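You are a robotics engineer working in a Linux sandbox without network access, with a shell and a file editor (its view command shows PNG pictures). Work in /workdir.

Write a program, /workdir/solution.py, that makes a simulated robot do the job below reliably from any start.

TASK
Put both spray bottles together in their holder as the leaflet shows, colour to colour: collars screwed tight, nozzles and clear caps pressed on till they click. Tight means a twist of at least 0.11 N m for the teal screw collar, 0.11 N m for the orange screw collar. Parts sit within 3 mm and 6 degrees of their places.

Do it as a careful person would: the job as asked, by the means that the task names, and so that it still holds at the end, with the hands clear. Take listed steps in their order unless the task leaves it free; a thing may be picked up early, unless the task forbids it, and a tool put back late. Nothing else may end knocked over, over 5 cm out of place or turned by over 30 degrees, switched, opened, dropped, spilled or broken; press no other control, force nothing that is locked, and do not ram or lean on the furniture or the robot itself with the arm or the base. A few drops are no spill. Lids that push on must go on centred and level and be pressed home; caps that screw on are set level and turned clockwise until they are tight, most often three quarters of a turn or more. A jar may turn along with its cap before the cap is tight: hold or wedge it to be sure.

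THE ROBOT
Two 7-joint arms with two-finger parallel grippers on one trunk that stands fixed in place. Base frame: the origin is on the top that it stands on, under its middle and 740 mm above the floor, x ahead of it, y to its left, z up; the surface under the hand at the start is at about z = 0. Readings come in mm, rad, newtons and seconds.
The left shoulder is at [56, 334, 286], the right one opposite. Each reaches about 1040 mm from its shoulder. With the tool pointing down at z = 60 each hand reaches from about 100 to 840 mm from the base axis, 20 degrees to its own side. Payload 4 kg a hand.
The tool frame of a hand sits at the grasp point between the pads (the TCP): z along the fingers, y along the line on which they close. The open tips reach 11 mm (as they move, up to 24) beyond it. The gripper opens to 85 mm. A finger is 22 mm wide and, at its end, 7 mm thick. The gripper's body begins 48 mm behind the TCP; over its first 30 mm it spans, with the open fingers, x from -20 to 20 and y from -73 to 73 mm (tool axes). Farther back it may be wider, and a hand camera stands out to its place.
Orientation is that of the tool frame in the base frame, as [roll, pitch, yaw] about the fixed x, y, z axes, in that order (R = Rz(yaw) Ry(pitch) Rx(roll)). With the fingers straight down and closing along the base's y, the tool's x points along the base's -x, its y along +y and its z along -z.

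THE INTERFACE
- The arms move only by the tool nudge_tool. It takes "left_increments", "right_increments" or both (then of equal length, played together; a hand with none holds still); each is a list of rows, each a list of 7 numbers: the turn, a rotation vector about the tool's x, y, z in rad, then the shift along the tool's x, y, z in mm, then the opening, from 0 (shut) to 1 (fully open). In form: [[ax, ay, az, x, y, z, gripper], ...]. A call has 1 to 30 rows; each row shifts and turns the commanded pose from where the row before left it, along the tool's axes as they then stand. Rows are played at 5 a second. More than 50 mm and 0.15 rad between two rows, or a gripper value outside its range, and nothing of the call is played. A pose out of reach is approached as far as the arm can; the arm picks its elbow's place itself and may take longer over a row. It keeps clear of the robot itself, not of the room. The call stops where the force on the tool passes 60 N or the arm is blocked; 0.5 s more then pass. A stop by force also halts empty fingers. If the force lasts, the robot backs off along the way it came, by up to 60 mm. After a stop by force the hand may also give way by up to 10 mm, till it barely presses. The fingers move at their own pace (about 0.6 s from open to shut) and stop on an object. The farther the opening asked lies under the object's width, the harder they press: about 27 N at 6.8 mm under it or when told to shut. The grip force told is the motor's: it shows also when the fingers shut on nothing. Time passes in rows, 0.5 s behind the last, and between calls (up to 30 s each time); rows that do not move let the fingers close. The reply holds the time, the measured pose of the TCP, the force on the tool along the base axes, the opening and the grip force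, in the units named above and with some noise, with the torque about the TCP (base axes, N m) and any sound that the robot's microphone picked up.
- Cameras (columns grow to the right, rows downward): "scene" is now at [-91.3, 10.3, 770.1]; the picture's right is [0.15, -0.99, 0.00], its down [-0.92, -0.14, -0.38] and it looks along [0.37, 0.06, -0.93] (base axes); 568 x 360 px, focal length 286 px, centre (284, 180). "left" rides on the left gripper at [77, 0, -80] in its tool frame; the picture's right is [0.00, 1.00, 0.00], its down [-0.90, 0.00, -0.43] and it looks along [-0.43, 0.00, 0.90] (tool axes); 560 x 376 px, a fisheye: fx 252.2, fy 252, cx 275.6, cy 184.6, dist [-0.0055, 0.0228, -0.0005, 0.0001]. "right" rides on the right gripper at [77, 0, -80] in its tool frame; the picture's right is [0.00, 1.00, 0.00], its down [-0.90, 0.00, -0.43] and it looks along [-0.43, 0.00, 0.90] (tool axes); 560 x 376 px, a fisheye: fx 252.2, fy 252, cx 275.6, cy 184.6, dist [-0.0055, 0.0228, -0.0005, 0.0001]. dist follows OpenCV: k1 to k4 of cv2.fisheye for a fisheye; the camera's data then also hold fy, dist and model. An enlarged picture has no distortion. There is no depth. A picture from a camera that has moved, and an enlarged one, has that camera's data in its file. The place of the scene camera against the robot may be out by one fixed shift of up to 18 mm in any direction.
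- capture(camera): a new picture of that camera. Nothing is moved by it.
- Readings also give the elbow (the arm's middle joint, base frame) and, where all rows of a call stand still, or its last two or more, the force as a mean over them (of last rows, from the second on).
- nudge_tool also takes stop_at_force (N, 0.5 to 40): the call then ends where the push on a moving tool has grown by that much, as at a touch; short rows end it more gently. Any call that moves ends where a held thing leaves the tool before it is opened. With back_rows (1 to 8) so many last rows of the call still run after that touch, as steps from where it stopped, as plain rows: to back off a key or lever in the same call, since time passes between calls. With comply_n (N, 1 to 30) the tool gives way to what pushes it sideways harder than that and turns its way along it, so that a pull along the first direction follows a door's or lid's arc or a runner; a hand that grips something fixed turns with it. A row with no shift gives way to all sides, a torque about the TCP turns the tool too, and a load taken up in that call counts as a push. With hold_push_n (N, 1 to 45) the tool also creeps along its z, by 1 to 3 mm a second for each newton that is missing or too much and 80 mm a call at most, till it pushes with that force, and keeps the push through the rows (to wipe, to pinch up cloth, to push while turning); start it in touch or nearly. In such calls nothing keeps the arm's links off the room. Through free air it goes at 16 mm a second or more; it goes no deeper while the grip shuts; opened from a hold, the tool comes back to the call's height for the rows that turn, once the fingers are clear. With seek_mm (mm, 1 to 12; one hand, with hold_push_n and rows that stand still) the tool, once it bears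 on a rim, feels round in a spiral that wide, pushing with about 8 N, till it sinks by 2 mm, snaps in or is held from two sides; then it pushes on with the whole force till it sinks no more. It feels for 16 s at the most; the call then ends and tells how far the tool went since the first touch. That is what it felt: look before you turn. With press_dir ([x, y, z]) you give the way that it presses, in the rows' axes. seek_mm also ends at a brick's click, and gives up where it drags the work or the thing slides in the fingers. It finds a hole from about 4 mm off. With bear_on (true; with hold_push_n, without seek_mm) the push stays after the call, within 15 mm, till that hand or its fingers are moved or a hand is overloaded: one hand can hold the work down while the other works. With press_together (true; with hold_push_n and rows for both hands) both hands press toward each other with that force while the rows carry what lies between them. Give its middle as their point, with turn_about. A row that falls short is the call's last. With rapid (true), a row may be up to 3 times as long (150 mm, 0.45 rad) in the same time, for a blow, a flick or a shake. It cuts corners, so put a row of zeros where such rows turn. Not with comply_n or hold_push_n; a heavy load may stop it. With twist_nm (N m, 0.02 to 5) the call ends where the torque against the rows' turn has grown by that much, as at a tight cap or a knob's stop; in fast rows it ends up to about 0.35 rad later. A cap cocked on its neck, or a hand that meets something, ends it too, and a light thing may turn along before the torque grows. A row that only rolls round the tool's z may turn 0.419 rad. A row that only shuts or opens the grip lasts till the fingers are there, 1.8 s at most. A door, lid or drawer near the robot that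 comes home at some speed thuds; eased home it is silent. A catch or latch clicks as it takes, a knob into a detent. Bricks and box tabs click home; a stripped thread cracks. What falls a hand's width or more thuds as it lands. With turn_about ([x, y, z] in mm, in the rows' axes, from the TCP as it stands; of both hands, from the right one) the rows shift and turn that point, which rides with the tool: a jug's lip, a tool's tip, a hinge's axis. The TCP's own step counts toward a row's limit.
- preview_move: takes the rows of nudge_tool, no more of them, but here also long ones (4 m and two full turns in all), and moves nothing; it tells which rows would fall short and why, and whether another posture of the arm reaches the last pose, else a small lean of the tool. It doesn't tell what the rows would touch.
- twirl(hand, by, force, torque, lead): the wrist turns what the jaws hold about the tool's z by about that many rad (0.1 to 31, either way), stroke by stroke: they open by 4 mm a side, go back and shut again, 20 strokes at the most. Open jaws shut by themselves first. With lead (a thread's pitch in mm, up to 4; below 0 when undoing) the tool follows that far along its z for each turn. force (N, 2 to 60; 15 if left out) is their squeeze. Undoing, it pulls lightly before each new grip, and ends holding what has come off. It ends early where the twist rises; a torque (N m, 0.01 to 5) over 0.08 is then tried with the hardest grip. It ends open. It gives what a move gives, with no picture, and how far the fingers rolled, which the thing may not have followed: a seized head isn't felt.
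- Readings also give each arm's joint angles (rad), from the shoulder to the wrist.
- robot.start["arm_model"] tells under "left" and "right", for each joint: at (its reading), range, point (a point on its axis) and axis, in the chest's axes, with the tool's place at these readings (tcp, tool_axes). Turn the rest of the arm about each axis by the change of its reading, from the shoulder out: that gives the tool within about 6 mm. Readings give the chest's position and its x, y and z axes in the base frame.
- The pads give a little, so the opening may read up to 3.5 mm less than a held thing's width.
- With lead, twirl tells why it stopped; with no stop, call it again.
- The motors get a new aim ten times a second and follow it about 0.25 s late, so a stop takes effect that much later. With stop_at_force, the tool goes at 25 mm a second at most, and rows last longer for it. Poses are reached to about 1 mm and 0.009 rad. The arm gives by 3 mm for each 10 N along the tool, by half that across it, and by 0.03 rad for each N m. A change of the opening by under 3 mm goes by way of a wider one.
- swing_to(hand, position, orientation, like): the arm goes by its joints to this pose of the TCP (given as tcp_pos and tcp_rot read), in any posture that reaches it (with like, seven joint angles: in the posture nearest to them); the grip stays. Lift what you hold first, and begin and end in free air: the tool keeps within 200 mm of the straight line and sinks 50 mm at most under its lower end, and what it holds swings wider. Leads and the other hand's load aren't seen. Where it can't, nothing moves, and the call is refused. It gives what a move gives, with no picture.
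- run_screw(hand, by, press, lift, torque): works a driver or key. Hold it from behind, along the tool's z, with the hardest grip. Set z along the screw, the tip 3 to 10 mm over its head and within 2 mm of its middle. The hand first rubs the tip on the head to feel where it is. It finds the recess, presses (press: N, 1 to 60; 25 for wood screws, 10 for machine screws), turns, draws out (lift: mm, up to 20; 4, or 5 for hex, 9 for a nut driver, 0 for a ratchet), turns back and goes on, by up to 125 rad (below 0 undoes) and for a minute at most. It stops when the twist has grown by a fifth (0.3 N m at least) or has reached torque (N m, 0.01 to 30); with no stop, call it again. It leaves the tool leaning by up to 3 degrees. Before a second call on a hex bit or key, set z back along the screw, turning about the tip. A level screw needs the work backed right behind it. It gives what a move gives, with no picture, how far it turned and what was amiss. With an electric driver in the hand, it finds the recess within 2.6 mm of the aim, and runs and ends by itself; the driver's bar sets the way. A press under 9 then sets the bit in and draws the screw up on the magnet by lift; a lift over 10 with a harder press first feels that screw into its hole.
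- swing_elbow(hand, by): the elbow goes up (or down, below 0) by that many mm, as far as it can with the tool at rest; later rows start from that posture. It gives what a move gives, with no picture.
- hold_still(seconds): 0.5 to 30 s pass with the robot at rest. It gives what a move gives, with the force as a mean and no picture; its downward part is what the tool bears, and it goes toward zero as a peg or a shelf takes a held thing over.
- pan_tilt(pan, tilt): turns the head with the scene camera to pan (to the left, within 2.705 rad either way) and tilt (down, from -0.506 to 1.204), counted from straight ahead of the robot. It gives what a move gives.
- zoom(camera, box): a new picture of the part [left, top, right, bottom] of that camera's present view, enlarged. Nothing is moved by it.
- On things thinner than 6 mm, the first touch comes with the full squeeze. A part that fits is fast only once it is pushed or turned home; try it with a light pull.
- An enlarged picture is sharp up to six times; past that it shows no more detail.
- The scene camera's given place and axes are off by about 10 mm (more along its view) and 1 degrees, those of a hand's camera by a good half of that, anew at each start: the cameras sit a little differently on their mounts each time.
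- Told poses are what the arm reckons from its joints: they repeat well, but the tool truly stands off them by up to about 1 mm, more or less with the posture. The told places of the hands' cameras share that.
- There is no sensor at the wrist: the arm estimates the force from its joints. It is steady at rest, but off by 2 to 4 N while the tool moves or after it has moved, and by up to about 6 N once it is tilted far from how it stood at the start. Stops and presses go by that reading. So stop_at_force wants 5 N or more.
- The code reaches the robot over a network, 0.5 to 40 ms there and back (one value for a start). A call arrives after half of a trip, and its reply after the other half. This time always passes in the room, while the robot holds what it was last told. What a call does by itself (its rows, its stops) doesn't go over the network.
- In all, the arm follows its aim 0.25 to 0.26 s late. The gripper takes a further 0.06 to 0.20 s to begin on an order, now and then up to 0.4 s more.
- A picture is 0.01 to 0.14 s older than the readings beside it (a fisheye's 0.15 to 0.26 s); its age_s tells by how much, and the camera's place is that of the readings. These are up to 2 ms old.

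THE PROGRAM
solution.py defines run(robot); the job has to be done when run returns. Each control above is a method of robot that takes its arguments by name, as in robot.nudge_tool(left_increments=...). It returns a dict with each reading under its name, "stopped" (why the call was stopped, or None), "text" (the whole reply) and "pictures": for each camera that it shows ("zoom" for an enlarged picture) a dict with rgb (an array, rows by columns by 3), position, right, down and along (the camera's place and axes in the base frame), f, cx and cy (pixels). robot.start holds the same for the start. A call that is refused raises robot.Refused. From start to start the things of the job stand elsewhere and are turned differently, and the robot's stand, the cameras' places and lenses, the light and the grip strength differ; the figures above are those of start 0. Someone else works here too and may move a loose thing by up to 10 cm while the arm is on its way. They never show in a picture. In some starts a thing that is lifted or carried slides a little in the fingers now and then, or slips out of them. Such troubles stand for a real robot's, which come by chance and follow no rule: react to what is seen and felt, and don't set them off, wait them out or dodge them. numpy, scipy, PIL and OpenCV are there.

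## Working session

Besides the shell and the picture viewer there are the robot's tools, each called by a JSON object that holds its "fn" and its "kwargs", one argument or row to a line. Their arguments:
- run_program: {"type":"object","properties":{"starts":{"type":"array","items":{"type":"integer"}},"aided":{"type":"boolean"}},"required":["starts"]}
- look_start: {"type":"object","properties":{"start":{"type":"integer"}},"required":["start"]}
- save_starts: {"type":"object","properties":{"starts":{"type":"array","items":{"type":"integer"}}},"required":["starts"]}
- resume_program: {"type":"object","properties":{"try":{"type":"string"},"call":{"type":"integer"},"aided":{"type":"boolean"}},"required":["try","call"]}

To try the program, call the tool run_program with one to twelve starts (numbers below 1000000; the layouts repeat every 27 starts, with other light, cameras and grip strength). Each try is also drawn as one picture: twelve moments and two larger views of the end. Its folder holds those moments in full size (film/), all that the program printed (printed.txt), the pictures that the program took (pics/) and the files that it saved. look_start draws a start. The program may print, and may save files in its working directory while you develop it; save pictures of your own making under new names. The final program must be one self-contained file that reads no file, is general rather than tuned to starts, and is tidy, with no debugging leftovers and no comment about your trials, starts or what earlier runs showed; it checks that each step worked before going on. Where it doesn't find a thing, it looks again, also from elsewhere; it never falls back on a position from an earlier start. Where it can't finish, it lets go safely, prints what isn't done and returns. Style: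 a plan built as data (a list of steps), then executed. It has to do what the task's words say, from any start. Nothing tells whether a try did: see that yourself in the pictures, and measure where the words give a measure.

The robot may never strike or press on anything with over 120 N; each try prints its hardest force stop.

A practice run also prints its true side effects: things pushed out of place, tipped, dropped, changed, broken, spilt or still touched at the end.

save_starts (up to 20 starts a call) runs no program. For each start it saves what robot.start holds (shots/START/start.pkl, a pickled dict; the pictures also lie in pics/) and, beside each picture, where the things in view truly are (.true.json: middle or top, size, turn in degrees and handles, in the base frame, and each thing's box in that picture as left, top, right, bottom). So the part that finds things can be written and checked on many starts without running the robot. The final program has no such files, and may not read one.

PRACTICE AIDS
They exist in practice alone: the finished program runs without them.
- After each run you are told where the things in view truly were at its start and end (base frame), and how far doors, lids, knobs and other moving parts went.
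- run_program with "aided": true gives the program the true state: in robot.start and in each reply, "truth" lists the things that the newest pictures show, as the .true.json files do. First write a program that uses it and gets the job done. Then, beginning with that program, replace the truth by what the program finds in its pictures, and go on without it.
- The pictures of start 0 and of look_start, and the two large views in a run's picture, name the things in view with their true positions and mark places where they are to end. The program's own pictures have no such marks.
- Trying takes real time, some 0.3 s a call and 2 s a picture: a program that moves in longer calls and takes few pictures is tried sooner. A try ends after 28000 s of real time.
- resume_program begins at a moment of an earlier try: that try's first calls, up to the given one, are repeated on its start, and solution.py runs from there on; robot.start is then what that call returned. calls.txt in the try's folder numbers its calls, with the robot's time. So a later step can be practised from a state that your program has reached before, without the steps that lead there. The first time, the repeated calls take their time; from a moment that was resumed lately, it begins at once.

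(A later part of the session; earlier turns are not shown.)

```bash
cd /workdir && ls -la && cat build.sh && cat lg.sh && wc -l src/*.py && cat src/a_head.py src/b_shapes.py
```

```text
total 124
drwxr-xr-x  9 agent agent  4096 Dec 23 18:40 .
drwxr-xr-x 22 root  root   4096 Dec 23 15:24 ..
-rwxr-xr-x  1 agent agent   199 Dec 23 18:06 build.sh
drwxr-xr-x  2 agent agent  4096 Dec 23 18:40 dev
-rwxr-xr-x  1 agent agent    92 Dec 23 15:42 last.sh
-rwxr-xr-x  1 agent agent   281 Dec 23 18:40 lg.sh
drwxr-xr-x  2 agent agent  4096 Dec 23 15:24 pics
drwxr-xr-x 25 agent agent  4096 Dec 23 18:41 runs
drwxr-xr-x 32 agent agent  4096 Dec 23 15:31 shots
-rw-r--r--  1 agent agent 65779 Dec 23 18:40 solution.py
drwxr-xr-x  2 agent agent  4096 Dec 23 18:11 src
drwxr-xr-x  3 agent agent  4096 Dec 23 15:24 start0
drwxr-xr-x  2 agent agent  4096 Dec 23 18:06 tmp
-rw-r--r--  1 agent agent   823 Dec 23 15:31 tools_montage.py
-rw-r--r--  1 agent agent   245 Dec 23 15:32 tools_truth.py
#!/bin/bash
cd /workdir; cat src/[a-y]_*.py "$@" > solution.py; python3 -m pyflakes solution.py 2>/dev/null; python3 -c "import ast;ast.parse(open('/workdir/solution.py').read())"; wc -l solution.py
#!/bin/bash
# compact log: lg.sh RUN from to
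sed -E 's/ ?T\(\[[^)]*\)//g; s/Pose//g; s/ +/ /g; s/\[ /[/g; s/ \]/]/g; s/the force on the tool changed by as much as was asked.*/FORCE/; s/stop_at_force/saf/' /workdir/runs/$1/log.txt | sed -n "${2:-1},${3:-9999}p" | cut -c1-${4:-190}
   59 src/a_head.py
  100 src/b_shapes.py
  243 src/c_vision.py
  131 src/d_scene.py
  198 src/e_arm.py
  137 src/f_grasp.py
  468 src/g_job.py
 1336 total
"""Puts two spray bottles together in their holder. Lengths are in mm, in the base frame."""
from dataclasses import dataclass
from functools import lru_cache
from itertools import product

import cv2
import numpy as np
from scipy.optimize import least_squares
from scipy.spatial.transform import Rotation

UP = np.array([0.0, 0.0, 1.0])


def unit(v):
    return v / np.maximum(np.linalg.norm(v, axis=-1, keepdims=True), 1e-9)


def turn(rotation_vector):
    return Rotation.from_rotvec(rotation_vector).as_matrix()


def upright(axis):
    """The shortest turn that takes the vertical to that axis."""
    return Rotation.align_vectors([axis], [UP])[0].as_matrix()


def heading(degrees):
    return np.array([np.cos(np.radians(degrees)), np.sin(np.radians(degrees)), 0.0])


def angle(a, b):
    return np.degrees(np.arccos(np.clip(unit(a) @ unit(b), -1, 1)))


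def gap(a, b):
    """Distance between two points as seen from above."""
    return np.linalg.norm((np.asarray(a)[..., :2] - np.asarray(b)[..., :2]), axis=-1)


@dataclass
class Pose:
    """Where a round part is: its middle, and its axis from foot to top."""
    middle: np.ndarray
    axis: np.ndarray
    score: float = 0.0

    @property
    def tilt(self):
        return angle(self.axis, UP)

    def out_of(self, position, axes):
        """This pose, given in a tool's frame, in the base frame."""
        return Pose(position + axes @ self.middle, axes @ self.axis, self.score)

    def into(self, position, axes):
        """This pose in a tool's frame."""
        return Pose(axes.T @ (self.middle - position), axes.T @ self.axis, self.score)


# ---------------------------------------------------------------- the parts

COLOURS = ("teal", "orange")


class Shape:
    """A solid of revolution: its section and its sharp rims, as (radius, height over the foot)."""

    def __init__(self, section, rims, clear=False):
        self.section = np.array(section, float)
        self.radius, self.height = self.section.max(0)
        self.rims = np.array(rims, float)
        self.clear = clear
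        self.spacing = (self.radius + self.height / 4) / 14
        solid = np.zeros((int(self.height * 10) + 20, int(self.radius * 10) + 10), np.uint8)
        cv2.fillPoly(solid, [np.round(self.section * 10 + [0, 10]).astype(np.int32)], 1)
        self.solid = cv2.erode(solid, np.ones((5, 5), np.uint8)) > 0

    def drop(self, axis):
        """How far its lowest point lies under its middle."""
        flat = np.sqrt(max(1 - axis[2] ** 2, 0))
        return (self.section[:, 0] * flat - (self.section[:, 1] - self.height / 2) * axis[2]).max()

    def standing(self, place, z):
        """Its pose when it stands upright at that place with its foot at height z."""
        return Pose(np.array([place[0], place[1], z + self.height / 2]), UP)

    def hidden(self, points, eye):
        """Which points the solid itself hides from the eye (both in its own axes)."""
        steps = 0.5 + np.linspace(0, 1, 40) ** 2 * np.hypot(self.height, 2 * self.radius)
        along = points[:, None] + unit(eye - points)[:, None] * steps[:, None]
        rows = np.clip(along[..., 2] * 10 + 10.5, 0, self.solid.shape[0] - 1).astype(int)
        columns = np.minimum(np.hypot(along[..., 0], along[..., 1]) * 10 + 0.5, self.solid.shape[1] - 1)
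        return self.solid[rows, columns.astype(int)].any(1)

    def edges(self, pose, eye):
        """Points on the rims and on the outline that the eye sees, and the edges' directions there."""
        foot = pose.middle - pose.axis * self.height / 2
        high = (eye - foot) @ pose.axis
        out = eye - foot - high * pose.axis + 1e-6
        wide = np.linalg.norm(out)
        axes = np.array([out / wide, np.cross(pose.axis, out / wide), pose.axis])
        sides = np.diff(self.section, axis=0)
        points, ways = [], []
        for k, (r, z) in enumerate(np.r_[self.rims, self.section[1:-1]]):
            a = np.linspace(0, 2 * np.pi, max(12, int(2 * np.pi * r / self.spacing)), endpoint=False)
            if k >= len(self.rims):  # a soft corner shows only where it is the outline
                if r == 0 or (self.rims == (r, z)).all(1).any():
                    continue
                facing = [dz * (wide * np.cos(a) - r) > dr * (high - z) for dr, dz in sides[k - len(self.rims):][:2]]
                a = a[facing[0] != facing[1]]
            points.append(np.c_[r * np.cos(a), r * np.sin(a), np.full_like(a, z)])
            ways.append(np.c_[-np.sin(a), np.cos(a), np.zeros_like(a)])
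        for k, ((r, z), (dr, dz)) in enumerate(zip(self.section, sides)):
            cosine = (r + dr / dz * (high - z)) / wide if dz > 0 else 1
            if abs(cosine) < 0.98:
                sine = np.sqrt(1 - cosine ** 2)
                count = int(np.ceil(dz * max(wide / np.hypot(wide, high), 0.3) / self.spacing))
                for outward in np.array([[cosine, sine, 0], [cosine, -sine, 0]]):
                    way = outward * dr + UP * dz
                    points.append(outward * r + UP * z + way * (np.arange(count)[:, None] + 0.5) / count)
                    ways.append(np.tile(unit(way), (count, 1)))
        points, ways = np.concatenate(points), np.concatenate(ways)
        seen = np.ones(len(points), bool) if self.clear else ~self.hidden(points, np.array([wide, 0, high]))
        return foot + points[seen] @ axes, ways[seen] @ axes


BOTTLE = Shape([(0, 0), (15.5, 0), (17, 1.3), (17, 76), (15.8, 81.8), (12.5, 85), (9.2, 86), (9.2, 98), (6.8, 98),
                (6.8, 84), (0, 84)], [(17.1, 35), (17.1, 62.5), (9.2, 98), (6.8, 98)])
PUMP = Shape([(0, 0), (1.25, 0), (1.25, 55), (4.75, 63), (4.75, 88), (9, 88), (9, 90), (6, 90), (6, 101),
              (5.2, 102), (1.9, 102), (1.9, 110), (0, 110)], [(6, 101), (1.9, 110)])
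PUMP_TOP = Shape([(0, 0), (9, 0), (9, 2), (6, 2), (6, 13), (5.2, 14), (1.9, 14), (1.9, 22), (0, 22)],
                 [(6, 13), (1.9, 22)])
COLLAR = Shape([(10, 0), (13.8, 0), (13.9, 15), (12.8, 16), (9.4, 16), (9.4, 22), (6.7, 22), (6.7, 14), (10, 14)],
               [(10, 0), (13.9, 15), (9.4, 22), (6.7, 22)])
NOZZLE = Shape([(2.9, 0), (7.4, 0), (7.4, 12), (6.5, 13), (0, 13), (0, 7), (2.9, 7)],
               [(2.9, 0), (7.4, 0), (7.4, 12), (6.5, 13)])
CAP = Shape([(0, 26.7), (9.8, 26.7), (9.8, 0), (12.4, 0), (12.4, 27.6), (11, 30), (0, 30)],
            [(9.8, 0), (12.4, 0), (11, 30)], clear=True)
RING = Shape([(19.35, 0), (26, 0)], [(19.35, 0), (26, 0)], clear=True)


@dataclass(frozen=True)
class Kind:
    """A sort of part. It is gripped where it is so wide, within band; from above, the fingertips go down to tips."""
    name: str
    shape: Shape
    tint: str
    width: float = 0.0
    band: tuple = (0, 0)
    tips: float = 0.0


BOTTLES = {colour: Kind(f"{colour} bottle", BOTTLE, colour, 34, (30, 76), 56) for colour in COLOURS}
COLLARS = {colour: Kind(f"{colour} collar", COLLAR, colour, 27.8, (0, 15), 2.5) for colour in COLOURS}
CAPS = Kind("cap", CAP, "pale", 24.8, (0, 27), 11)
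NOZZLES = Kind("nozzle", NOZZLE, "dark", 14.8, (0, 12), 2.5)
PUMPS = Kind("pump", PUMP, "pale", 12, (90, 101), 92)
KINDS = [*BOTTLES.values(), *COLLARS.values(), CAPS, NOZZLES]
```

```bash
cd /workdir && cat src/c_vision.py src/d_scene.py
```

```text
# ---------------------------------------------------------------- pictures

class View:
    """An enlarged picture with its camera; mount is that camera's shift and turn from its told place."""

    def __init__(self, picture, mount=np.zeros(6)):
        self.rgb = picture["rgb"]
        self.told = np.array(picture["position"]), np.array([picture[k] for k in ("right", "down", "along")]).T
        self.f = picture["f"]
        self.centre = np.array([picture["cx"], picture["cy"]]) - 0.5
        self.size = np.array(self.rgb.shape[1::-1])
        self.blurred, self.tints = {}, {}
        self.remount(mount)

    def remount(self, mount):
        eye, axes = self.told
        self.eye, self.axes = eye + axes @ mount[:3], axes @ turn(mount[3:])

    def project(self, points):
        seen = (points - self.eye) @ self.axes
        return self.centre + self.f * seen[..., :2] / np.maximum(seen[..., 2:], 1)

    def on_level(self, pixels, z):
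        """The points at height z that these pixels show."""
        flat = (pixels - self.centre) / self.f
        rays = flat @ self.axes[:, :2].T + self.axes[:, 2]
        return self.eye + rays * (z - self.eye[2]) / rays[..., 2:]

    def scale(self, point):
        """Pixels for each mm at that point."""
        return self.f / max((point - self.eye) @ self.axes[:, 2], 1)

    def shows(self, pixels, margin=0):
        return ((pixels >= margin) & (pixels <= self.size - 1 - margin)).all(-1)

    def tones(self, blur):
        """The blurred picture on a log scale, so that an edge counts the same in light and shade."""
        blur = round(max(blur, 0.7) * 3) / 3
        if blur not in self.blurred:
            self.blurred[blur] = cv2.GaussianBlur(np.log(self.rgb.astype(np.float32) + 25), (0, 0), blur)
        return self.blurred[blur]

    def tint(self, name):
        """How much each pixel has that tint, from 0 to 1. Dark and pale count against the surroundings."""
        if name not in self.tints:
            red, green, blue = cv2.split(cv2.GaussianBlur(self.rgb.astype(np.float32), (0, 0), 1) + 4)
            if name == "teal":
                share = (np.minimum(green, 1.2 * blue) - red) / green * 4 - 1
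            elif name == "orange":
                share = np.minimum(0.68 - green / red, 0.52 - blue / red) * 7
            else:
                level = blue if name == "pale" else np.maximum(red, blue)
                shrink = 1 / max(self.scale(self.on_level(self.size / 2, 0)), 1)
                small = cv2.resize(level.clip(0, 255).astype(np.uint8), None, fx=shrink, fy=shrink)
                around = cv2.resize(cv2.medianBlur(small, 71 if name == "pale" else 45), tuple(self.size)) + 1.0
                if name == "pale":
                    grey = (np.minimum(red, blue) / np.maximum(red, blue) - 0.55) * 6
                    share = np.minimum((level / around - 1.05) * 5, grey)
                else:
                    share = np.minimum((0.88 - level / around) * 3.5, 2 - np.abs(red - blue) / around * 6)
            self.tints[name] = share.clip(0, 1).astype(np.float32)
        return self.tints[name]

    def cover(self, shape, pose, grow=0.0):
        """The pixels that a part covers, with so many mm round it."""
        hull = cv2.convexHull(self.project(shape.edges(pose, self.eye)[0]).astype(np.int32))
        mask = cv2.fillConvexPoly(np.zeros(self.rgb.shape[:2], np.uint8), hull, 1)
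        return cv2.polylines(mask, [hull], True, 1, int(2 * grow * self.scale(pose.middle)) + 1) > 0

    def trace(self, shape, pose, keep=None):
        """The part's edges in this picture: points, their pixels and the normals there."""
        points, ways = shape.edges(pose, self.eye)
        if keep:
            points, ways = points[keep(points)], ways[keep(points)]
        pixels = self.project(points)
        return points, pixels, unit(self.project(points + 0.1 * ways) - pixels)[:, ::-1] * [1, -1]

    def probe(self, pixels, normals, reach):
        """Seeks an edge within reach of each pixel along its normal: how far off it is, and how sure (0 to 1)."""
        step = max(reach / 8, 0.6)
        offsets = np.arange(-12, 13) * step
        tones = self.tones(step)
        lines = [(pixels + normals[:, ::-1] * [side, -side])[:, None] + normals[:, None] * offsets[:, None]
                 for side in (-2 * step, 2 * step)]
        left, right = (cv2.remap(tones, line.astype(np.float32), None, cv2.INTER_LINEAR,
                                 borderMode=cv2.BORDER_REPLICATE) for line in lines)
        mean = (left + right) / 2
        across = np.linalg.norm(mean[:, 4:] - mean[:, :-4], axis=2)
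        clean = np.maximum(across - np.linalg.norm(left - right, axis=2)[:, 2:-2], 0)
        sure = (clean ** 2 / (clean ** 2 + 0.06 ** 2))[:, 1:-1]
        before, at, after = across[:, :-2], across[:, 1:-1], across[:, 2:]
        peak = offsets[3:-3] + step * np.clip((after - before) / np.maximum(4 * at - 2 * (before + after), 1e-6), -1, 1)
        sure = sure * ((at >= before) & (at > after))
        best = np.arange(len(pixels)), (sure * at ** 0.3 * np.exp(-(peak / reach) ** 2)).argmax(1)
        return peak[best], sure[best] * self.shows(pixels, 3)


def support(shape, pose, views, keep=None):
    """The share of the part's edges that the pictures show where they should be."""
    found = []
    for view in views:
        _, pixels, normals = view.trace(shape, pose, keep)
        slack = max(0.4 * view.scale(pose.middle), 1.0)
        if len(pixels):
            off, sure = view.probe(pixels, normals, 1.5 * slack)
            found.extend(sure * np.exp(-0.5 * (off / slack) ** 2))
    return np.sum(found) / (len(found) + 10)


def fit(shape, guess, views, play, axes=np.eye(3), reach=2.5, keep=None):
    """Moves a guessed pose till the part's edges lie on those in the pictures.

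    play is how far the guess may be out, along (mm) and about (rad) the given axes."""
    change, pose = np.zeros(6), guess
    for wide in np.r_[np.geomspace(reach, 0.6, 6), 0.6, 0.6]:
        normal, pull = np.diag(1 / np.square(play)), -change / np.square(play)
        for view in views:
            points, pixels, normals = view.trace(shape, pose, keep)
            if not len(points):
                continue
            scale = view.scale(pose.middle)
            reach_px = max(wide * scale, 1.5)
            off, sure = view.probe(pixels, normals, reach_px)
            moves = [np.tile(a, (len(points), 1)) for a in axes.T] + [np.cross(a, points - pose.middle) for a in axes.T]
            slopes = np.array([((view.project(points + 0.01 * m) - pixels) * normals).sum(1) * 100 for m in moves])
            weights = sure / (1 + (2 * off / reach_px) ** 2) ** 2 / reach_px ** 2
            normal += slopes * weights @ slopes.T
            pull += slopes @ (weights * off)
        change += np.linalg.solve(normal, pull)
        pose = Pose(guess.middle + axes @ change[:3], turn(axes @ change[3:]) @ guess.axis)
    pose.score = support(shape, pose, views, keep)
    return pose


def slide(shape, guesses, view, reach, keep=None):
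    """Shifts each guess level, by up to reach, to where its edges match the picture best. The best come first."""
    middle = guesses[0].middle
    scale = view.scale(middle)
    step = max(1.0, shape.spacing * 0.7 * scale)
    far = int(reach * scale / step) + 1
    half = far + int((np.hypot(shape.height / 2, shape.radius) * 1.4 + gap([g.middle for g in guesses], middle).max())
                     * scale / step) + 3
    corner = view.project(middle) - half * step
    patch = cv2.warpAffine(view.tones(step * 0.7), np.c_[np.eye(2) * step, corner], (2 * half + 1,) * 2,
                           flags=cv2.INTER_LINEAR | cv2.WARP_INVERSE_MAP, borderValue=(np.nan,) * 3)
    down, right = np.gradient(patch, axis=(0, 1))
    slopes = np.array([np.linalg.norm(right * np.cos(a) + down * np.sin(a), axis=2) for a in np.arange(8) * np.pi / 8])
    clean = np.fmax(slopes - np.roll(slopes, 4, axis=0), 0)
    maps = clean / (clean + 0.06)
    moved = []
    for guess in guesses:
        _, pixels, normals = view.trace(shape, guess, keep)
        bins = np.round(np.arctan2(normals[:, 1], normals[:, 0]) * 8 / np.pi).astype(int) % 8
        total = np.zeros((2 * far + 1,) * 2)
        for k, (u, v) in zip(bins, np.clip(np.round((pixels - corner) / step).astype(int), far, 2 * half - far)):
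            total += maps[k, v - far:v + far + 1, u - far:u + far + 1]
        shift = (np.array(np.unravel_index(total.argmax(), total.shape))[::-1] - far) * step
        moved.append(Pose(view.on_level(view.project(guess.middle) + shift, guess.middle[2]), guess.axis,
                          total.max() / (len(bins) + 10)))
    return sorted(moved, key=lambda pose: -pose.score)


def spots(view, kind, least=0.12):
    """The pixels where a patch of the kind's tint and size stands out, the clearest first."""
    size = kind.shape.radius * view.scale(view.on_level(view.size / 2, 0))
    shrink = min(4 / size, 1)
    tint = cv2.resize(view.tint(kind.tint), None, fx=shrink, fy=shrink, interpolation=cv2.INTER_AREA)
    size *= shrink
    stands_out = cv2.GaussianBlur(tint, (0, 0), 0.7 * size) - cv2.GaussianBlur(tint, (0, 0), 2 * size)
    rows, columns = np.nonzero((stands_out == cv2.dilate(stands_out, np.ones((7, 7)))) & (stands_out > least))
    order = np.argsort(-stands_out[rows, columns])
    return (np.c_[columns, rows][order] + 0.5) / shrink


def contrast(kind, pose, view):
    """How much more of the kind's tint lies inside its outline than just outside."""
    inside = view.cover(kind.shape, pose)
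    outside = view.cover(kind.shape, pose, 5) & ~view.cover(kind.shape, pose, 1)
    tint = view.tint(kind.tint)
    return tint[inside].sum() / (inside.sum() + 1) - tint[outside].sum() / (outside.sum() + 1)


def lies(kind, view, pixel, ground):
    """The likeliest ways in which a part of that kind may stand or lie at this pixel, the best first."""
    shape = kind.shape
    long = shape.height > 4 * shape.radius
    axes = [UP, -UP] + [heading(a) for a in np.arange(0, 360, 7.5 if long else 15)]
    if not long:
        axes += [unit(UP + 0.45 * heading(a)) for a in range(0, 360, 45)]
    guesses = []
    for axis in axes:
        floor = ground(view.on_level(pixel, 5 + shape.drop(axis)))
        guesses.append(Pose(view.on_level(pixel, floor + shape.drop(axis)), axis))
    slid = slide(shape, guesses, view, 4 + 0.35 * shape.height)
    tried = slid[:3] + [pose for pose in slid[3:] if abs(pose.axis[2]) == 1]
    tried += [Pose(slid[0].middle, -slid[0].axis)]
    poses = [fit(shape, pose, [view], [3, 3, 1.5, 0.1, 0.1, 0.1], reach=1.5 * shape.spacing + 1) for pose in tried]
    return sorted(poses, key=lambda pose: -pose.score)


def identify(kind, views, point, ground):
    """How the part at that point rests, from pictures taken from different sides."""
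    shape = kind.shape
    guesses = [pose for view in views for pose in lies(kind, view, view.project(point), ground)]
    guesses.append(Pose(guesses[0].middle, -guesses[0].axis))
    poses = [fit(shape, guess, views, [3, 3, 3, 0.15, 0.15, 0.15], reach=2) for guess in guesses]
    pose = max(poses, key=lambda pose: pose.score * (1.03 if pose.tilt < 5 else 1))
    axis = np.sign(pose.axis[2]) * UP if abs(pose.axis[2]) > 0.995 else pose.axis
    axis = unit(axis * [1, 1, 0]) if abs(axis[2]) < 0.05 else axis
    level = ground(pose.middle) + shape.drop(axis)
    if abs(axis[2]) in (0, 1) and abs(level - pose.middle[2]) < 3.5:
        play = [2, 2, 0.01, 1e-4, 1e-4, 0.05]
        pose = fit(shape, Pose(np.r_[pose.middle[:2], level], axis), views, play, reach=1.5)
    return pose


def ring_edges(view, guess, reach):
    """Finds a ring of the holder near a guess: its pose, the pixels on its edges and their radii."""
    nearer = [Pose(guess + (view.eye - guess) * share, UP) for share in np.linspace(-0.135, 0.135, 7)]
    ring = max((fit(RING, pose, [view], [3, 3, 25, 0.02, 0.02, 0.02], upright(unit(view.eye - pose.middle)))
                for pose in slide(RING, nearer, view, reach)[:3]), key=lambda pose: pose.score)
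    points, pixels, normals = view.trace(RING, ring)
    radii = np.linalg.norm(points - ring.middle, axis=1)
    off, sure = view.probe(pixels, normals, max(0.6 * view.scale(guess), 1.5))
    good = (sure > 0.6) & (np.abs(off) < max(0.4 * view.scale(guess), 1))
    ring = Pose(view.on_level(view.project(ring.middle), guess[2]), UP, ring.score)
    return ring, (pixels + normals * off[:, None])[good], radii[good]


def calibrate(sightings, rings, ring_play):
    """The camera's mount, and the places of the rings, that explain all sightings (view, ring, pixels, radii)."""
    def misses(values):
        found = [values[:3] / 12, values[3:6] / 0.015, values[6:] / ring_play]
        for view, k, pixels, radii in sightings:
            view.remount(values[:6])
            found.append((gap(view.on_level(pixels, HOLDER_TOP), rings[k][:2] + values[6 + 2 * k:][:2]) - radii) / 1.5)
        return np.concatenate(found)

    solved = least_squares(misses, np.zeros(10), x_scale=[1] * 3 + [0.003] * 3 + [1] * 4)
    miss = 1.5 * misses(solved.x)[10:].std()
    return solved.x[:6], rings + np.c_[solved.x[6:].reshape(2, 2), [0, 0]], miss


# ---------------------------------------------------------------- the work place

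BOARD_TOP, HOLDER_TOP, STAND_TOP = 9.0, 37.0, 101.0
CLEAR_HEIGHT = 180.0


@dataclass(eq=False)
class Thing:
    """A part and its pose. One that sits on a stand or on a bottle shows only above the height perch."""
    kind: Kind
    pose: Pose
    merit: float = 1.0
    perch: float = 0.0

    def shows(self, points):
        return points[:, 2] > self.perch - 0.5 if self.perch else np.ones(len(points), bool)


class Scene:
    """The board with its holder and pump stands, placed by the two rings, and what has been seen on it."""

    def __init__(self, rings):
        self.rings = dict(zip(COLOURS, rings))
        across = unit(rings[0] - rings[1])
        across = across * np.sign(across[1])
        self.axes = np.array([np.cross(across, UP), across, UP]).T
        self.origin = rings.mean(0) * [1, 1, 0]
        self.stands = [self.point(75, side * 250, STAND_TOP) for side in (1, -1)]
        self.loose = [Thing(PUMPS, PUMP.standing(stand, STAND_TOP - 88), 1, STAND_TOP) for stand in self.stands]
        self.built = []

    def point(self, ahead, across, z):
        return self.origin + self.axes @ [ahead, across, z]

    def ground(self, points, margin=0.0):
        """The height of the table, the board or the holder under these points, or within margin of them."""
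        ahead, across, _ = np.moveaxis((points - self.origin) @ self.axes, -1, 0)
        level = np.zeros_like(ahead)
        for middle, deep, wide, top in ((75, 155, 360, BOARD_TOP), (0, 43, 96, 19), (0, 33, 86, HOLDER_TOP)):
            level = np.where((np.abs(ahead - middle) < deep + margin) & (np.abs(across) < wide + margin), top, level)
        return level

    def within(self, points):
        """Which points are in front of the leaflet, off the wall and away from the robot's own columns."""
        ahead, across, z = np.moveaxis((points - self.origin) @ self.axes, -1, 0)
        free = (across > -590) & ((ahead < 240 + 0.2 * z) | (np.abs(across) > 330) | (z > 290))
        for column, radius in (((60, 330), 50), ((60, -330), 50), ((0, 0), 62)):
            free &= gap(points, column) > radius
        return free

    def room(self, points, margin, but=()):
        """How high the lowest of these points stays over whatever is under it or within margin of that."""
        level = self.ground(points, margin)
        for stand in self.stands:
            distance = gap(points, stand) - margin
            level = np.maximum(level, np.where(distance < 10, STAND_TOP, np.where(distance < 17, 16, 0)))
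        for thing in self.loose + self.built:
            if thing in but:
                continue
            shape, pose = thing.kind.shape, thing.pose
            lean = np.linalg.norm(pose.axis[:2])
            way = heading(np.degrees(np.arctan2(pose.axis[1], pose.axis[0])))
            along, aside = np.abs((points - pose.middle) @ np.array([way, [-way[1], way[0], 0]]).T).T
            beyond = np.maximum(along - shape.height / 2 * lean, 0) / (shape.radius * abs(pose.axis[2]) + margin + 0.01)
            under = np.hypot(beyond, aside / (shape.radius + margin)) < 1
            level = np.maximum(level, under * (pose.middle[2] + shape.drop(-pose.axis)))
        return (points[:, 2] - level).min()

    def open_places(self):
        """Places on the board, those with the most space round them first."""
        places = np.array([self.point(ahead, across, BOARD_TOP)
                           for ahead in range(-30, 151, 20) for across in range(-210, 211, 20)])
        edge = [self.point(ahead, across, 0) for ahead in (-40, 40) for across in range(-90, 91, 30)]
        space = [gap(places, point) for point in edge] + [gap(places, stand) - 35 for stand in self.stands]
        space += [gap(places, thing.pose.middle) - thing.kind.shape.height / 2 for thing in self.loose]
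        space = np.min(space, axis=0) * (self.ground(places) == BOARD_TOP)
        return places[np.argsort(-np.minimum(space, 75) + 0.05 * gap(places, self.origin))][:(space > 30).sum()]

    def scan(self, view, kinds=KINDS):
        """Notes the loose parts that a picture shows. Bigger parts come first and claim their pixels."""
        claimed = np.zeros(view.rgb.shape[:2], bool)
        known = [(RING, Pose(ring, UP)) for ring in self.rings.values()]
        known += [(PUMP_TOP, PUMP_TOP.standing(stand, STAND_TOP)) for stand in self.stands]
        for shape, pose in known + [(thing.kind.shape, thing.pose) for thing in self.built]:
            claimed |= view.cover(shape, pose, 2)
        found = []
        for kind in kinds:
            for pixel in spots(view, kind)[:12]:
                column, row = pixel.astype(int)
                point = view.on_level(pixel, 15)
                if claimed[row, column] or point[0] < 0 or not self.within(point):
                    continue
                pose = lies(kind, view, pixel, self.ground)[0]
                merit = pose.score * contrast(kind, pose, view)
                if merit > 0.2 and pose.score > 0.4:
                    found.append(Thing(kind, pose, merit))
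                    claimed |= view.cover(kind.shape, pose, 1)
        for thing in found:
            self.note(thing)
        return found

    def note(self, thing):
        """Adds a loose part, in place of an earlier sighting of it."""
        self.forget(thing)
        self.loose.append(thing)

    def forget(self, thing):
        self.loose = [other for other in self.loose if other.kind is not thing.kind
                      or gap(other.pose.middle, thing.pose.middle) > 6 + thing.kind.shape.radius]


def find_rings(views):
    """The holder's two rings in pictures of the table, as (view, place) for each colour; None if they are not there."""
    found = {colour: [] for colour in COLOURS}
    for colour, candidates in found.items():
        for view in views:
            for pixel in spots(view, Kind("ring", RING, colour), 0.05)[:8]:
                ring = ring_edges(view, view.on_level(pixel, HOLDER_TOP), 26)[0]
                if ring.score > 0.45:
                    candidates.append((view, ring))
    pairs = [(a, b) for a in found["teal"] for b in found["orange"] if abs(gap(a[1].middle, b[1].middle) - 90) < 8]
    best = max(pairs, key=lambda pair: pair[0][1].score + pair[1][1].score, default=None)
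    return best and [(view, ring.middle) for view, ring in best]


def sight(view, k, place, reach):
    """One ring in one picture, as calibrate takes it; an empty list if it does not show."""
    ring, pixels, radii = ring_edges(view, place, reach)
    return [(view, k, pixels, radii)] if ring.score > 0.45 else []
```

```bash
cd /workdir && cat src/e_arm.py src/f_grasp.py
```

```text
# ---------------------------------------------------------------- the arms

UPPER_ARM, FOREARM, HAND_LENGTH = 421.0, 314.5, 309.5
FULL_OPENING = 85.0
LENS = np.array([77.0, 0.0, -80.0])
LENS_AXES = np.array([[0, 1, 0], [-0.9024, 0, -0.4309], [-0.4309, 0, 0.9024]]).T
PARKING = {"left": (np.array([260.0, 560.0, 400.0]), 50), "right": (np.array([330.0, -350.0, 430.0]), 0)}


class Trouble(Exception):
    """Something did not go as it should; the step may be tried again."""


@lru_cache(maxsize=4096)
def tool_axes(yaw, pitch=0.0):
    """Fingers down, the camera toward the heading yaw; pitch swings the fingers toward the camera's side."""
    return Rotation.from_euler("ZXY", [yaw, 180, pitch], degrees=True).as_matrix()


def fingertips(opening):
    """How far the fingertips stand past the TCP."""
    return np.interp(opening, [26, 34, 51, 70, 85], [24, 23, 20.7, 16, 10.8])


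@lru_cache(maxsize=None)
def hand_points(opening=FULL_OPENING, shut=0.0):
    """Points on the hand and wrist, in the tool frame, for fingers that move between two openings."""
    points = [(x, side * (opening / 2 + y), fingertips(shut) - back)
              for back, thick in ((0, 8), (8, 14), (22, 19), (37, 24), (55, 28))
              for x, side, y in product((-11, 0, 11), (-1, 1), (0, thick / 2, thick))]
    knuckles, camera = ((-20, 20), (-73, 73), (-78, -48)), ((60, 94), (-15, 15), (-100, -66))
    plug, module = ((-53, -29), (-15, 15), (-110, -70)), ((32, 77), (-46, 46), (-160, -120))
    for box in (knuckles, camera, plug, module):
        points += product(*(np.linspace(low, high, int((high - low) / 18) + 2) for low, high in box))
    points += [heading(a) * (40 if z > -120 else 46) + UP * z for a in range(0, 360, 30) for z in range(-80, -330, -40)]
    return np.array(points)


class Arm:
    def __init__(self, robot, name, readings):
        self.robot, self.name, self.readings = robot, name, readings
        self.side = 1 if name == "left" else -1
        self.shoulder = np.array([60.0, 330.0 * self.side, 286.0])
        self.mount = np.zeros(6)
        self.aim = self.place()
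        self.opening = float(self.read("width"))
        self.load, self.load_width = None, 0.0
        self.parked = self.at_rest = False
        self.sounds = []

    def read(self, what):
        return np.array(self.readings[f"{self.name}_{what}"], float)

    def place(self):
        return self.read("tcp_pos"), Rotation.from_euler("xyz", self.read("tcp_rot")).as_matrix()

    def holds(self):
        return self.load is not None and abs(self.read("width") + 1 - self.load_width) < 4.5

    def load_pose(self):
        return self.load.pose.out_of(*self.place())

    def outward(self, point):
        """The heading from the shoulder to a point."""
        return np.degrees(np.arctan2(point[1] - self.shoulder[1], point[0] - self.shoulder[0]))

    def posture(self, position, axes):
        """Joint angles for this tool pose with the elbow up, or None where a joint would be near its end."""
        wrist = position - HAND_LENGTH * axes[:, 2] - self.shoulder
        span = np.linalg.norm(wrist)
        if not 258 < span < 715:
            return None
        bend = np.arccos((span ** 2 - UPPER_ARM ** 2 - FOREARM ** 2) / (2 * UPPER_ARM * FOREARM))
        lean = np.arccos(wrist[2] / span) - np.arcsin(FOREARM * np.sin(bend) / span)
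        pan = np.arctan2(wrist[1], wrist[0])
        rest = (turn(UP * pan) @ turn([0, lean + bend, 0])).T @ axes * [-1, -1, 1]
        sign = 1 if rest[0, 2] >= 0 else -1
        roll = np.arctan2(sign * rest[1, 2], sign * rest[0, 2])
        nod = sign * np.arccos(np.clip(rest[2, 2], -1, 1))
        spin = np.arctan2(sign * rest[2, 1], -sign * rest[2, 0])
        if abs(nod) > 1.9 or abs(spin) > 2.8 or abs(pan) > 2.0:
            return None
        return np.array([-self.side * pan, lean, 0, bend, self.side * roll, nod, self.side * spin])

    def lifted(self, position, axes, load=None):
        """The place straight over this one where the hand and its load are clear of all that stands on the board."""
        lowest = (hand_points() @ axes[2]).min()
        if load:
            lowest = min(lowest, load.pose.middle @ axes[2] - load.kind.shape.drop(axes @ load.pose.axis))
        return np.r_[position[:2], CLEAR_HEIGHT - lowest]

    def reaches(self, scene, position, axes, load=None):
        """Whether the hand can come down to this pose, clear of the room and of the other, parked arm."""
        points = position + hand_points() @ axes.T
        other = PARKING["right" if self.side > 0 else "left"][0]
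        return (scene.within(points).all() and gap(points, other).min() > 135
                and gap(points, self.shoulder * [1, -1, 1]).min() > 170
                and self.posture(position, axes) is not None
                and self.posture(self.lifted(position, axes, load), axes) is not None)

    def call(self, control, **arguments):
        reply = getattr(self.robot, control)(**arguments)
        self.readings.update(reply)
        self.sounds += [line for line in reply["text"].splitlines() if line.startswith("heard")]
        self.parked = self.at_rest = False
        return reply

    def arrive(self, reply, position, axes, may_stop=False):
        short = reply["stopped"] or "out of reach" in reply["text"]
        self.aim = self.place() if short else (position, axes)
        if self.load and not self.holds():
            raise Trouble(f"the {self.load.kind.name} has left the fingers")
        if short and not (may_stop and reply["stopped"]):
            raise Trouble(f"the {self.name} arm fell short ({reply['stopped'] or 'out of reach'})")
        return bool(short)

    def swing(self, position, axes):
        """Goes by the joints, through free air."""
        posture = self.posture(position, axes)
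        if posture is None:
            raise Trouble(f"the {self.name} arm does not reach there")
        try:
            reply = self.call("swing_to", hand=self.name, position=position.tolist(), like=posture.tolist(),
                              orientation=Rotation.from_matrix(axes).as_euler("xyz").tolist())
        except self.robot.Refused as refusal:
            raise Trouble(f"the {self.name} arm has no way there ({refusal})")
        self.arrive(reply, position, axes)

    def move(self, position=None, axes=None, step=40.0, rest=0, **feel):
        """Goes in a straight line, then rests for so many rows. With a way to feel, tells whether that stopped it."""
        start, first = self.aim
        position = start if position is None else position
        axes = first if axes is None else axes
        spin = Rotation.from_matrix(first.T @ axes).as_rotvec()
        shift = position - start
        only_rolls = np.linalg.norm(shift[:2]) < 1e-6 and np.linalg.norm(spin[:2]) < 1e-6 and abs(shift[2]) < 1e-6
        count = int(max(np.linalg.norm(shift) / step, np.linalg.norm(spin) / (0.4 if only_rolls else 0.14))) + 1
        rows = [[*spin / count, *(first @ turn(spin * k / count)).T @ shift / count] for k in range(count)]
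        return self.play(rows + [[0] * 6] * rest, position, axes, **feel)

    def shift(self, by, **how):
        return self.move(self.aim[0] + by, **how)

    def play(self, rows, position, axes, **feel):
        rows = [[float(value) for value in (*row, np.clip(self.opening / FULL_OPENING, 0, 1))] for row in rows]
        for k in range(0, len(rows), 30):
            reply = self.call("nudge_tool", **{f"{self.name}_increments": rows[k:k + 30]}, **feel)
            if self.arrive(reply, position, axes, may_stop=bool(feel)):
                return True
        return False

    def steer(self, point, onto):
        """Shifts level till a point that rides with the tool is measured to be over another."""
        for _ in range(3):
            self.settle()
            position, axes = self.place()
            miss = (onto - position - axes @ point) * [1, 1, 0]
            if np.linalg.norm(miss) < 0.2:
                return
            self.shift(miss)

    def settle(self):
        if not self.at_rest:
            self.move(rest=1)
            self.at_rest = True

    def grip(self, opening):
        self.opening = opening
        self.play([[0] * 6], *self.aim)

    def let_go(self, spare=12.0):
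        width, self.load = self.read("width"), None
        self.grip(float(width + spare))

    def rise(self):
        above = self.lifted(*self.aim, self.load)
        if above[2] > self.aim[0][2] + 1:
            self.move(above)

    def park(self):
        if not self.parked:
            position, yaw = PARKING[self.name]
            self.rise()
            self.swing(position, tool_axes(yaw))
            self.parked = True

    def look(self, point, half):
        """An enlarged picture that reaches half mm round a point."""
        self.settle()
        position, axes = self.place()
        seen = (axes @ LENS_AXES).T @ (point - position - axes @ LENS)
        pixel = np.array([275.6, 184.6]) + 252 * unit(seen[:2]) * np.arccos(unit(seen)[2])
        reach = 252 * np.arctan(half / np.linalg.norm(seen))
        pixel = np.clip(pixel, reach, np.array([560, 376]) - reach)
        box = np.r_[pixel - reach, pixel + reach].clip(0, [560, 376, 560, 376])
        return View(self.robot.zoom(camera=self.name, box=box.tolist())["pictures"]["zoom"], self.mount)


# ---------------------------------------------------------------- choosing grasps

PITCHES = (0, 10, -10, 20, -20, 30, -30, 38, -38, 45, -45, 52, -52)
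SET_DOWN, TO_LIE = 50.0, 150.0


@dataclass
class Grasp:
    arm: Arm
    position: np.ndarray
    axes: np.ndarray
    opening: float
    width: float
    cost: float


def lean(held):
    """The pitch of the tool at which a held part is upright."""
    return np.degrees(np.arctan2(held.axis[0], -held.axis[2]))


def fit_to_mount(load):
    """Whether a part that is held like this can go straight onto the stack."""
    return angle(load.pose.axis, -UP) < (60 if load.kind is PUMPS else 7)


def ways_down(load, width):
    """How the hand can set a part down, best first, as (cost, pitch, the TCP's height over the ground).

    It is best left upright, else lying, and must neither fall far nor topple."""
    shape, held = load.kind.shape, load.pose
    hand = hand_points(width + 12, width)
    steady = 0.35 * np.degrees(np.arctan2(2 * shape.radius, shape.height))
    level = [round(lean(held) + quarter) for quarter in (-180, -90, 0, 90, 180)]
    ways = []
    for pitch in [pitch for pitch in level if abs(pitch) < 60] + list(range(-60, 61, 6)):
        axes = tool_axes(0, pitch)
        tilt = angle(axes @ held.axis, UP)
        quarters = round(tilt / 90)
        off = abs(tilt - 90 * quarters)
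        if off < (18 if quarters == 1 else steady):
            touching = shape.drop(axes @ held.axis) - axes[2] @ held.middle
            fall = max(1.5 - (hand @ axes[2]).min() - touching, 0)
            if fall < (6.5 if shape.height < 50 else 1):
                ways.append((TO_LIE * quarters + 3 * fall + off + 0.1 * abs(pitch), pitch, touching + fall))
    return sorted(ways)


def approaches(thing):
    """The ways in which the tool may be turned to grip a part, as (cost, axes, width, heights on the part to aim at)."""
    kind, pose = thing.kind, thing.pose
    along_band = np.linspace(kind.band[0] + 3, kind.band[1] + 1, 5)
    if abs(pose.axis[2]) > 0.5:
        frame = upright(pose.axis * np.sign(pose.axis[2]))
        heights = [kind.tips + 11] if pose.axis[2] > 0 else along_band - 4
        return [(0.6 * abs(pitch), frame @ tool_axes(yaw, pitch), kind.width, heights)
                for yaw in range(0, 360, 15) for pitch in PITCHES]
    yaw = np.degrees(np.arctan2(pose.axis[1], pose.axis[0]))
    ways = [(0.3 * abs(pitch), tool_axes(yaw + flip, pitch), kind.width, along_band)
            for flip in (0, 180) for pitch in PITCHES]
    if kind.shape.height < 50:
        ways += [(20 + 0.3 * abs(pitch), tool_axes(yaw + flip, pitch), kind.shape.height, [kind.shape.height / 2])
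                 for flip in (90, 270) for pitch in PITCHES[:7]]
    return ways


def between_pads(kind, held, width):
    """How many mm of the part's flank, or of its end past the middle, the pads get hold of."""
    if abs(held.axis[1]) > 0.7:
        contact = held.middle + UP * np.arange(-2, 8, 0.5)[:, None]
    else:
        contact = held.middle + held.axis * (np.arange(*kind.band, 0.5) + 0.25 - kind.shape.height / 2)[:, None]
    back = fingertips(width) - contact[:, 2]
    return 0.5 * ((np.abs(contact[:, 0]) < 10) & (back > 0) & (back < 37)).sum()


def choose_grasp(scene, arms, thing, failed=()):
    """The grasp with which a part gets onto the stack soonest and with the most room; None if there is none."""
    kind, pose = thing.kind, thing.pose
    options = []
    for arm, (cost, axes, width, heights) in product(arms, approaches(thing)):
        cost += 0.04 * angle(axes[:, 0], heading(arm.outward(pose.middle))) + 0.02 * gap(pose.middle, arm.shoulder)
        cost += 5 * arm.parked + 40 * sum(angle(axes[:, 0], tried[:, 0]) < 20 for tried in failed)
        options.append((cost, arm, axes, width, heights))
    best = None
    for least, arm, axes, width, heights in sorted(options, key=lambda option: option[0]):
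        direct = fit_to_mount(Thing(kind, Pose(pose.middle, axes.T @ pose.axis)))
        least += 0 if direct else SET_DOWN
        for height, aside in product(heights, (0, 5, -5)):
            if best and least + 2 * abs(aside) >= best.cost:
                continue
            aimed = pose.middle + pose.axis * (height - kind.shape.height / 2) + axes @ [aside, 0, 11 - fingertips(width)]
            if not arm.reaches(scene, aimed + 5 * UP, axes):
                continue
            for spare, margin, narrow in ((17, 8, 0), (12, 4, 10), (7, 1.5, 25)):
                hand = aimed + hand_points(width + spare, width) @ axes.T
                position = aimed + UP * max(1.5 - scene.room(hand, margin, [thing]), 0)
                load = Thing(kind, pose.into(position, axes))
                hold = between_pads(kind, load.pose, width)
                if hold < 5.5:
                    continue
                ways = [(0,)] if direct else ways_down(load, width)
                cost = least + 2 * abs(aside) + narrow + 4 * max(9 - hold, 0) + (ways[0][0] if ways else np.inf)
                cost += direct * 2 * (position - aimed)[2]
                if cost < (best.cost if best else np.inf):
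                    best = Grasp(arm, position, axes, width + spare, width, cost)
    return best


def choose_resting_place(scene, arms, arm):
    """Where to set a held part down so that it can be gripped better: the tool's position and axes, and its pose."""
    shape = arm.load.kind.shape
    hand = hand_points(arm.load_width + 14, arm.load_width)
    places = scene.open_places()
    for cost, pitch, height in ways_down(arm.load, arm.load_width)[:4]:
        best, tried = None, 0
        for place, rel in product(places[:40:2], (0, 45, -45, 90, -90, 135, -135, 180)):
            axes = tool_axes(arm.outward(place) + rel, pitch)
            position = place + UP * height - axes @ arm.load.pose.middle * [1, 1, 0]
            if not arm.reaches(scene, position, axes, arm.load) or scene.room(position + hand @ axes.T, 10) < 1.4:
                continue
            axis = axes @ arm.load.pose.axis
            axis = np.sign(axis[2]) * UP if abs(axis[2]) > 0.7 else unit(axis * [1, 1, 0])
            pose = Pose(place + UP * shape.drop(axis), axis)
            if scene.room(pose.middle + np.outer([-0.5, 0, 0.5], axis * [1, 1, 0]) * shape.height, 25) < 0:
                continue
            after = choose_grasp(scene, arms, Thing(arm.load.kind, pose))
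            tried += 1
            if after and (not best or after.cost < best[0]):
                best = after.cost, position, axes, pose
            if best and (best[0] < max(cost, TO_LIE) or tried > 6):
                return best[1:]
        if best:
            return best[1:]
    raise Trouble(f"there is no room to set the {arm.load.kind.name} down")
```

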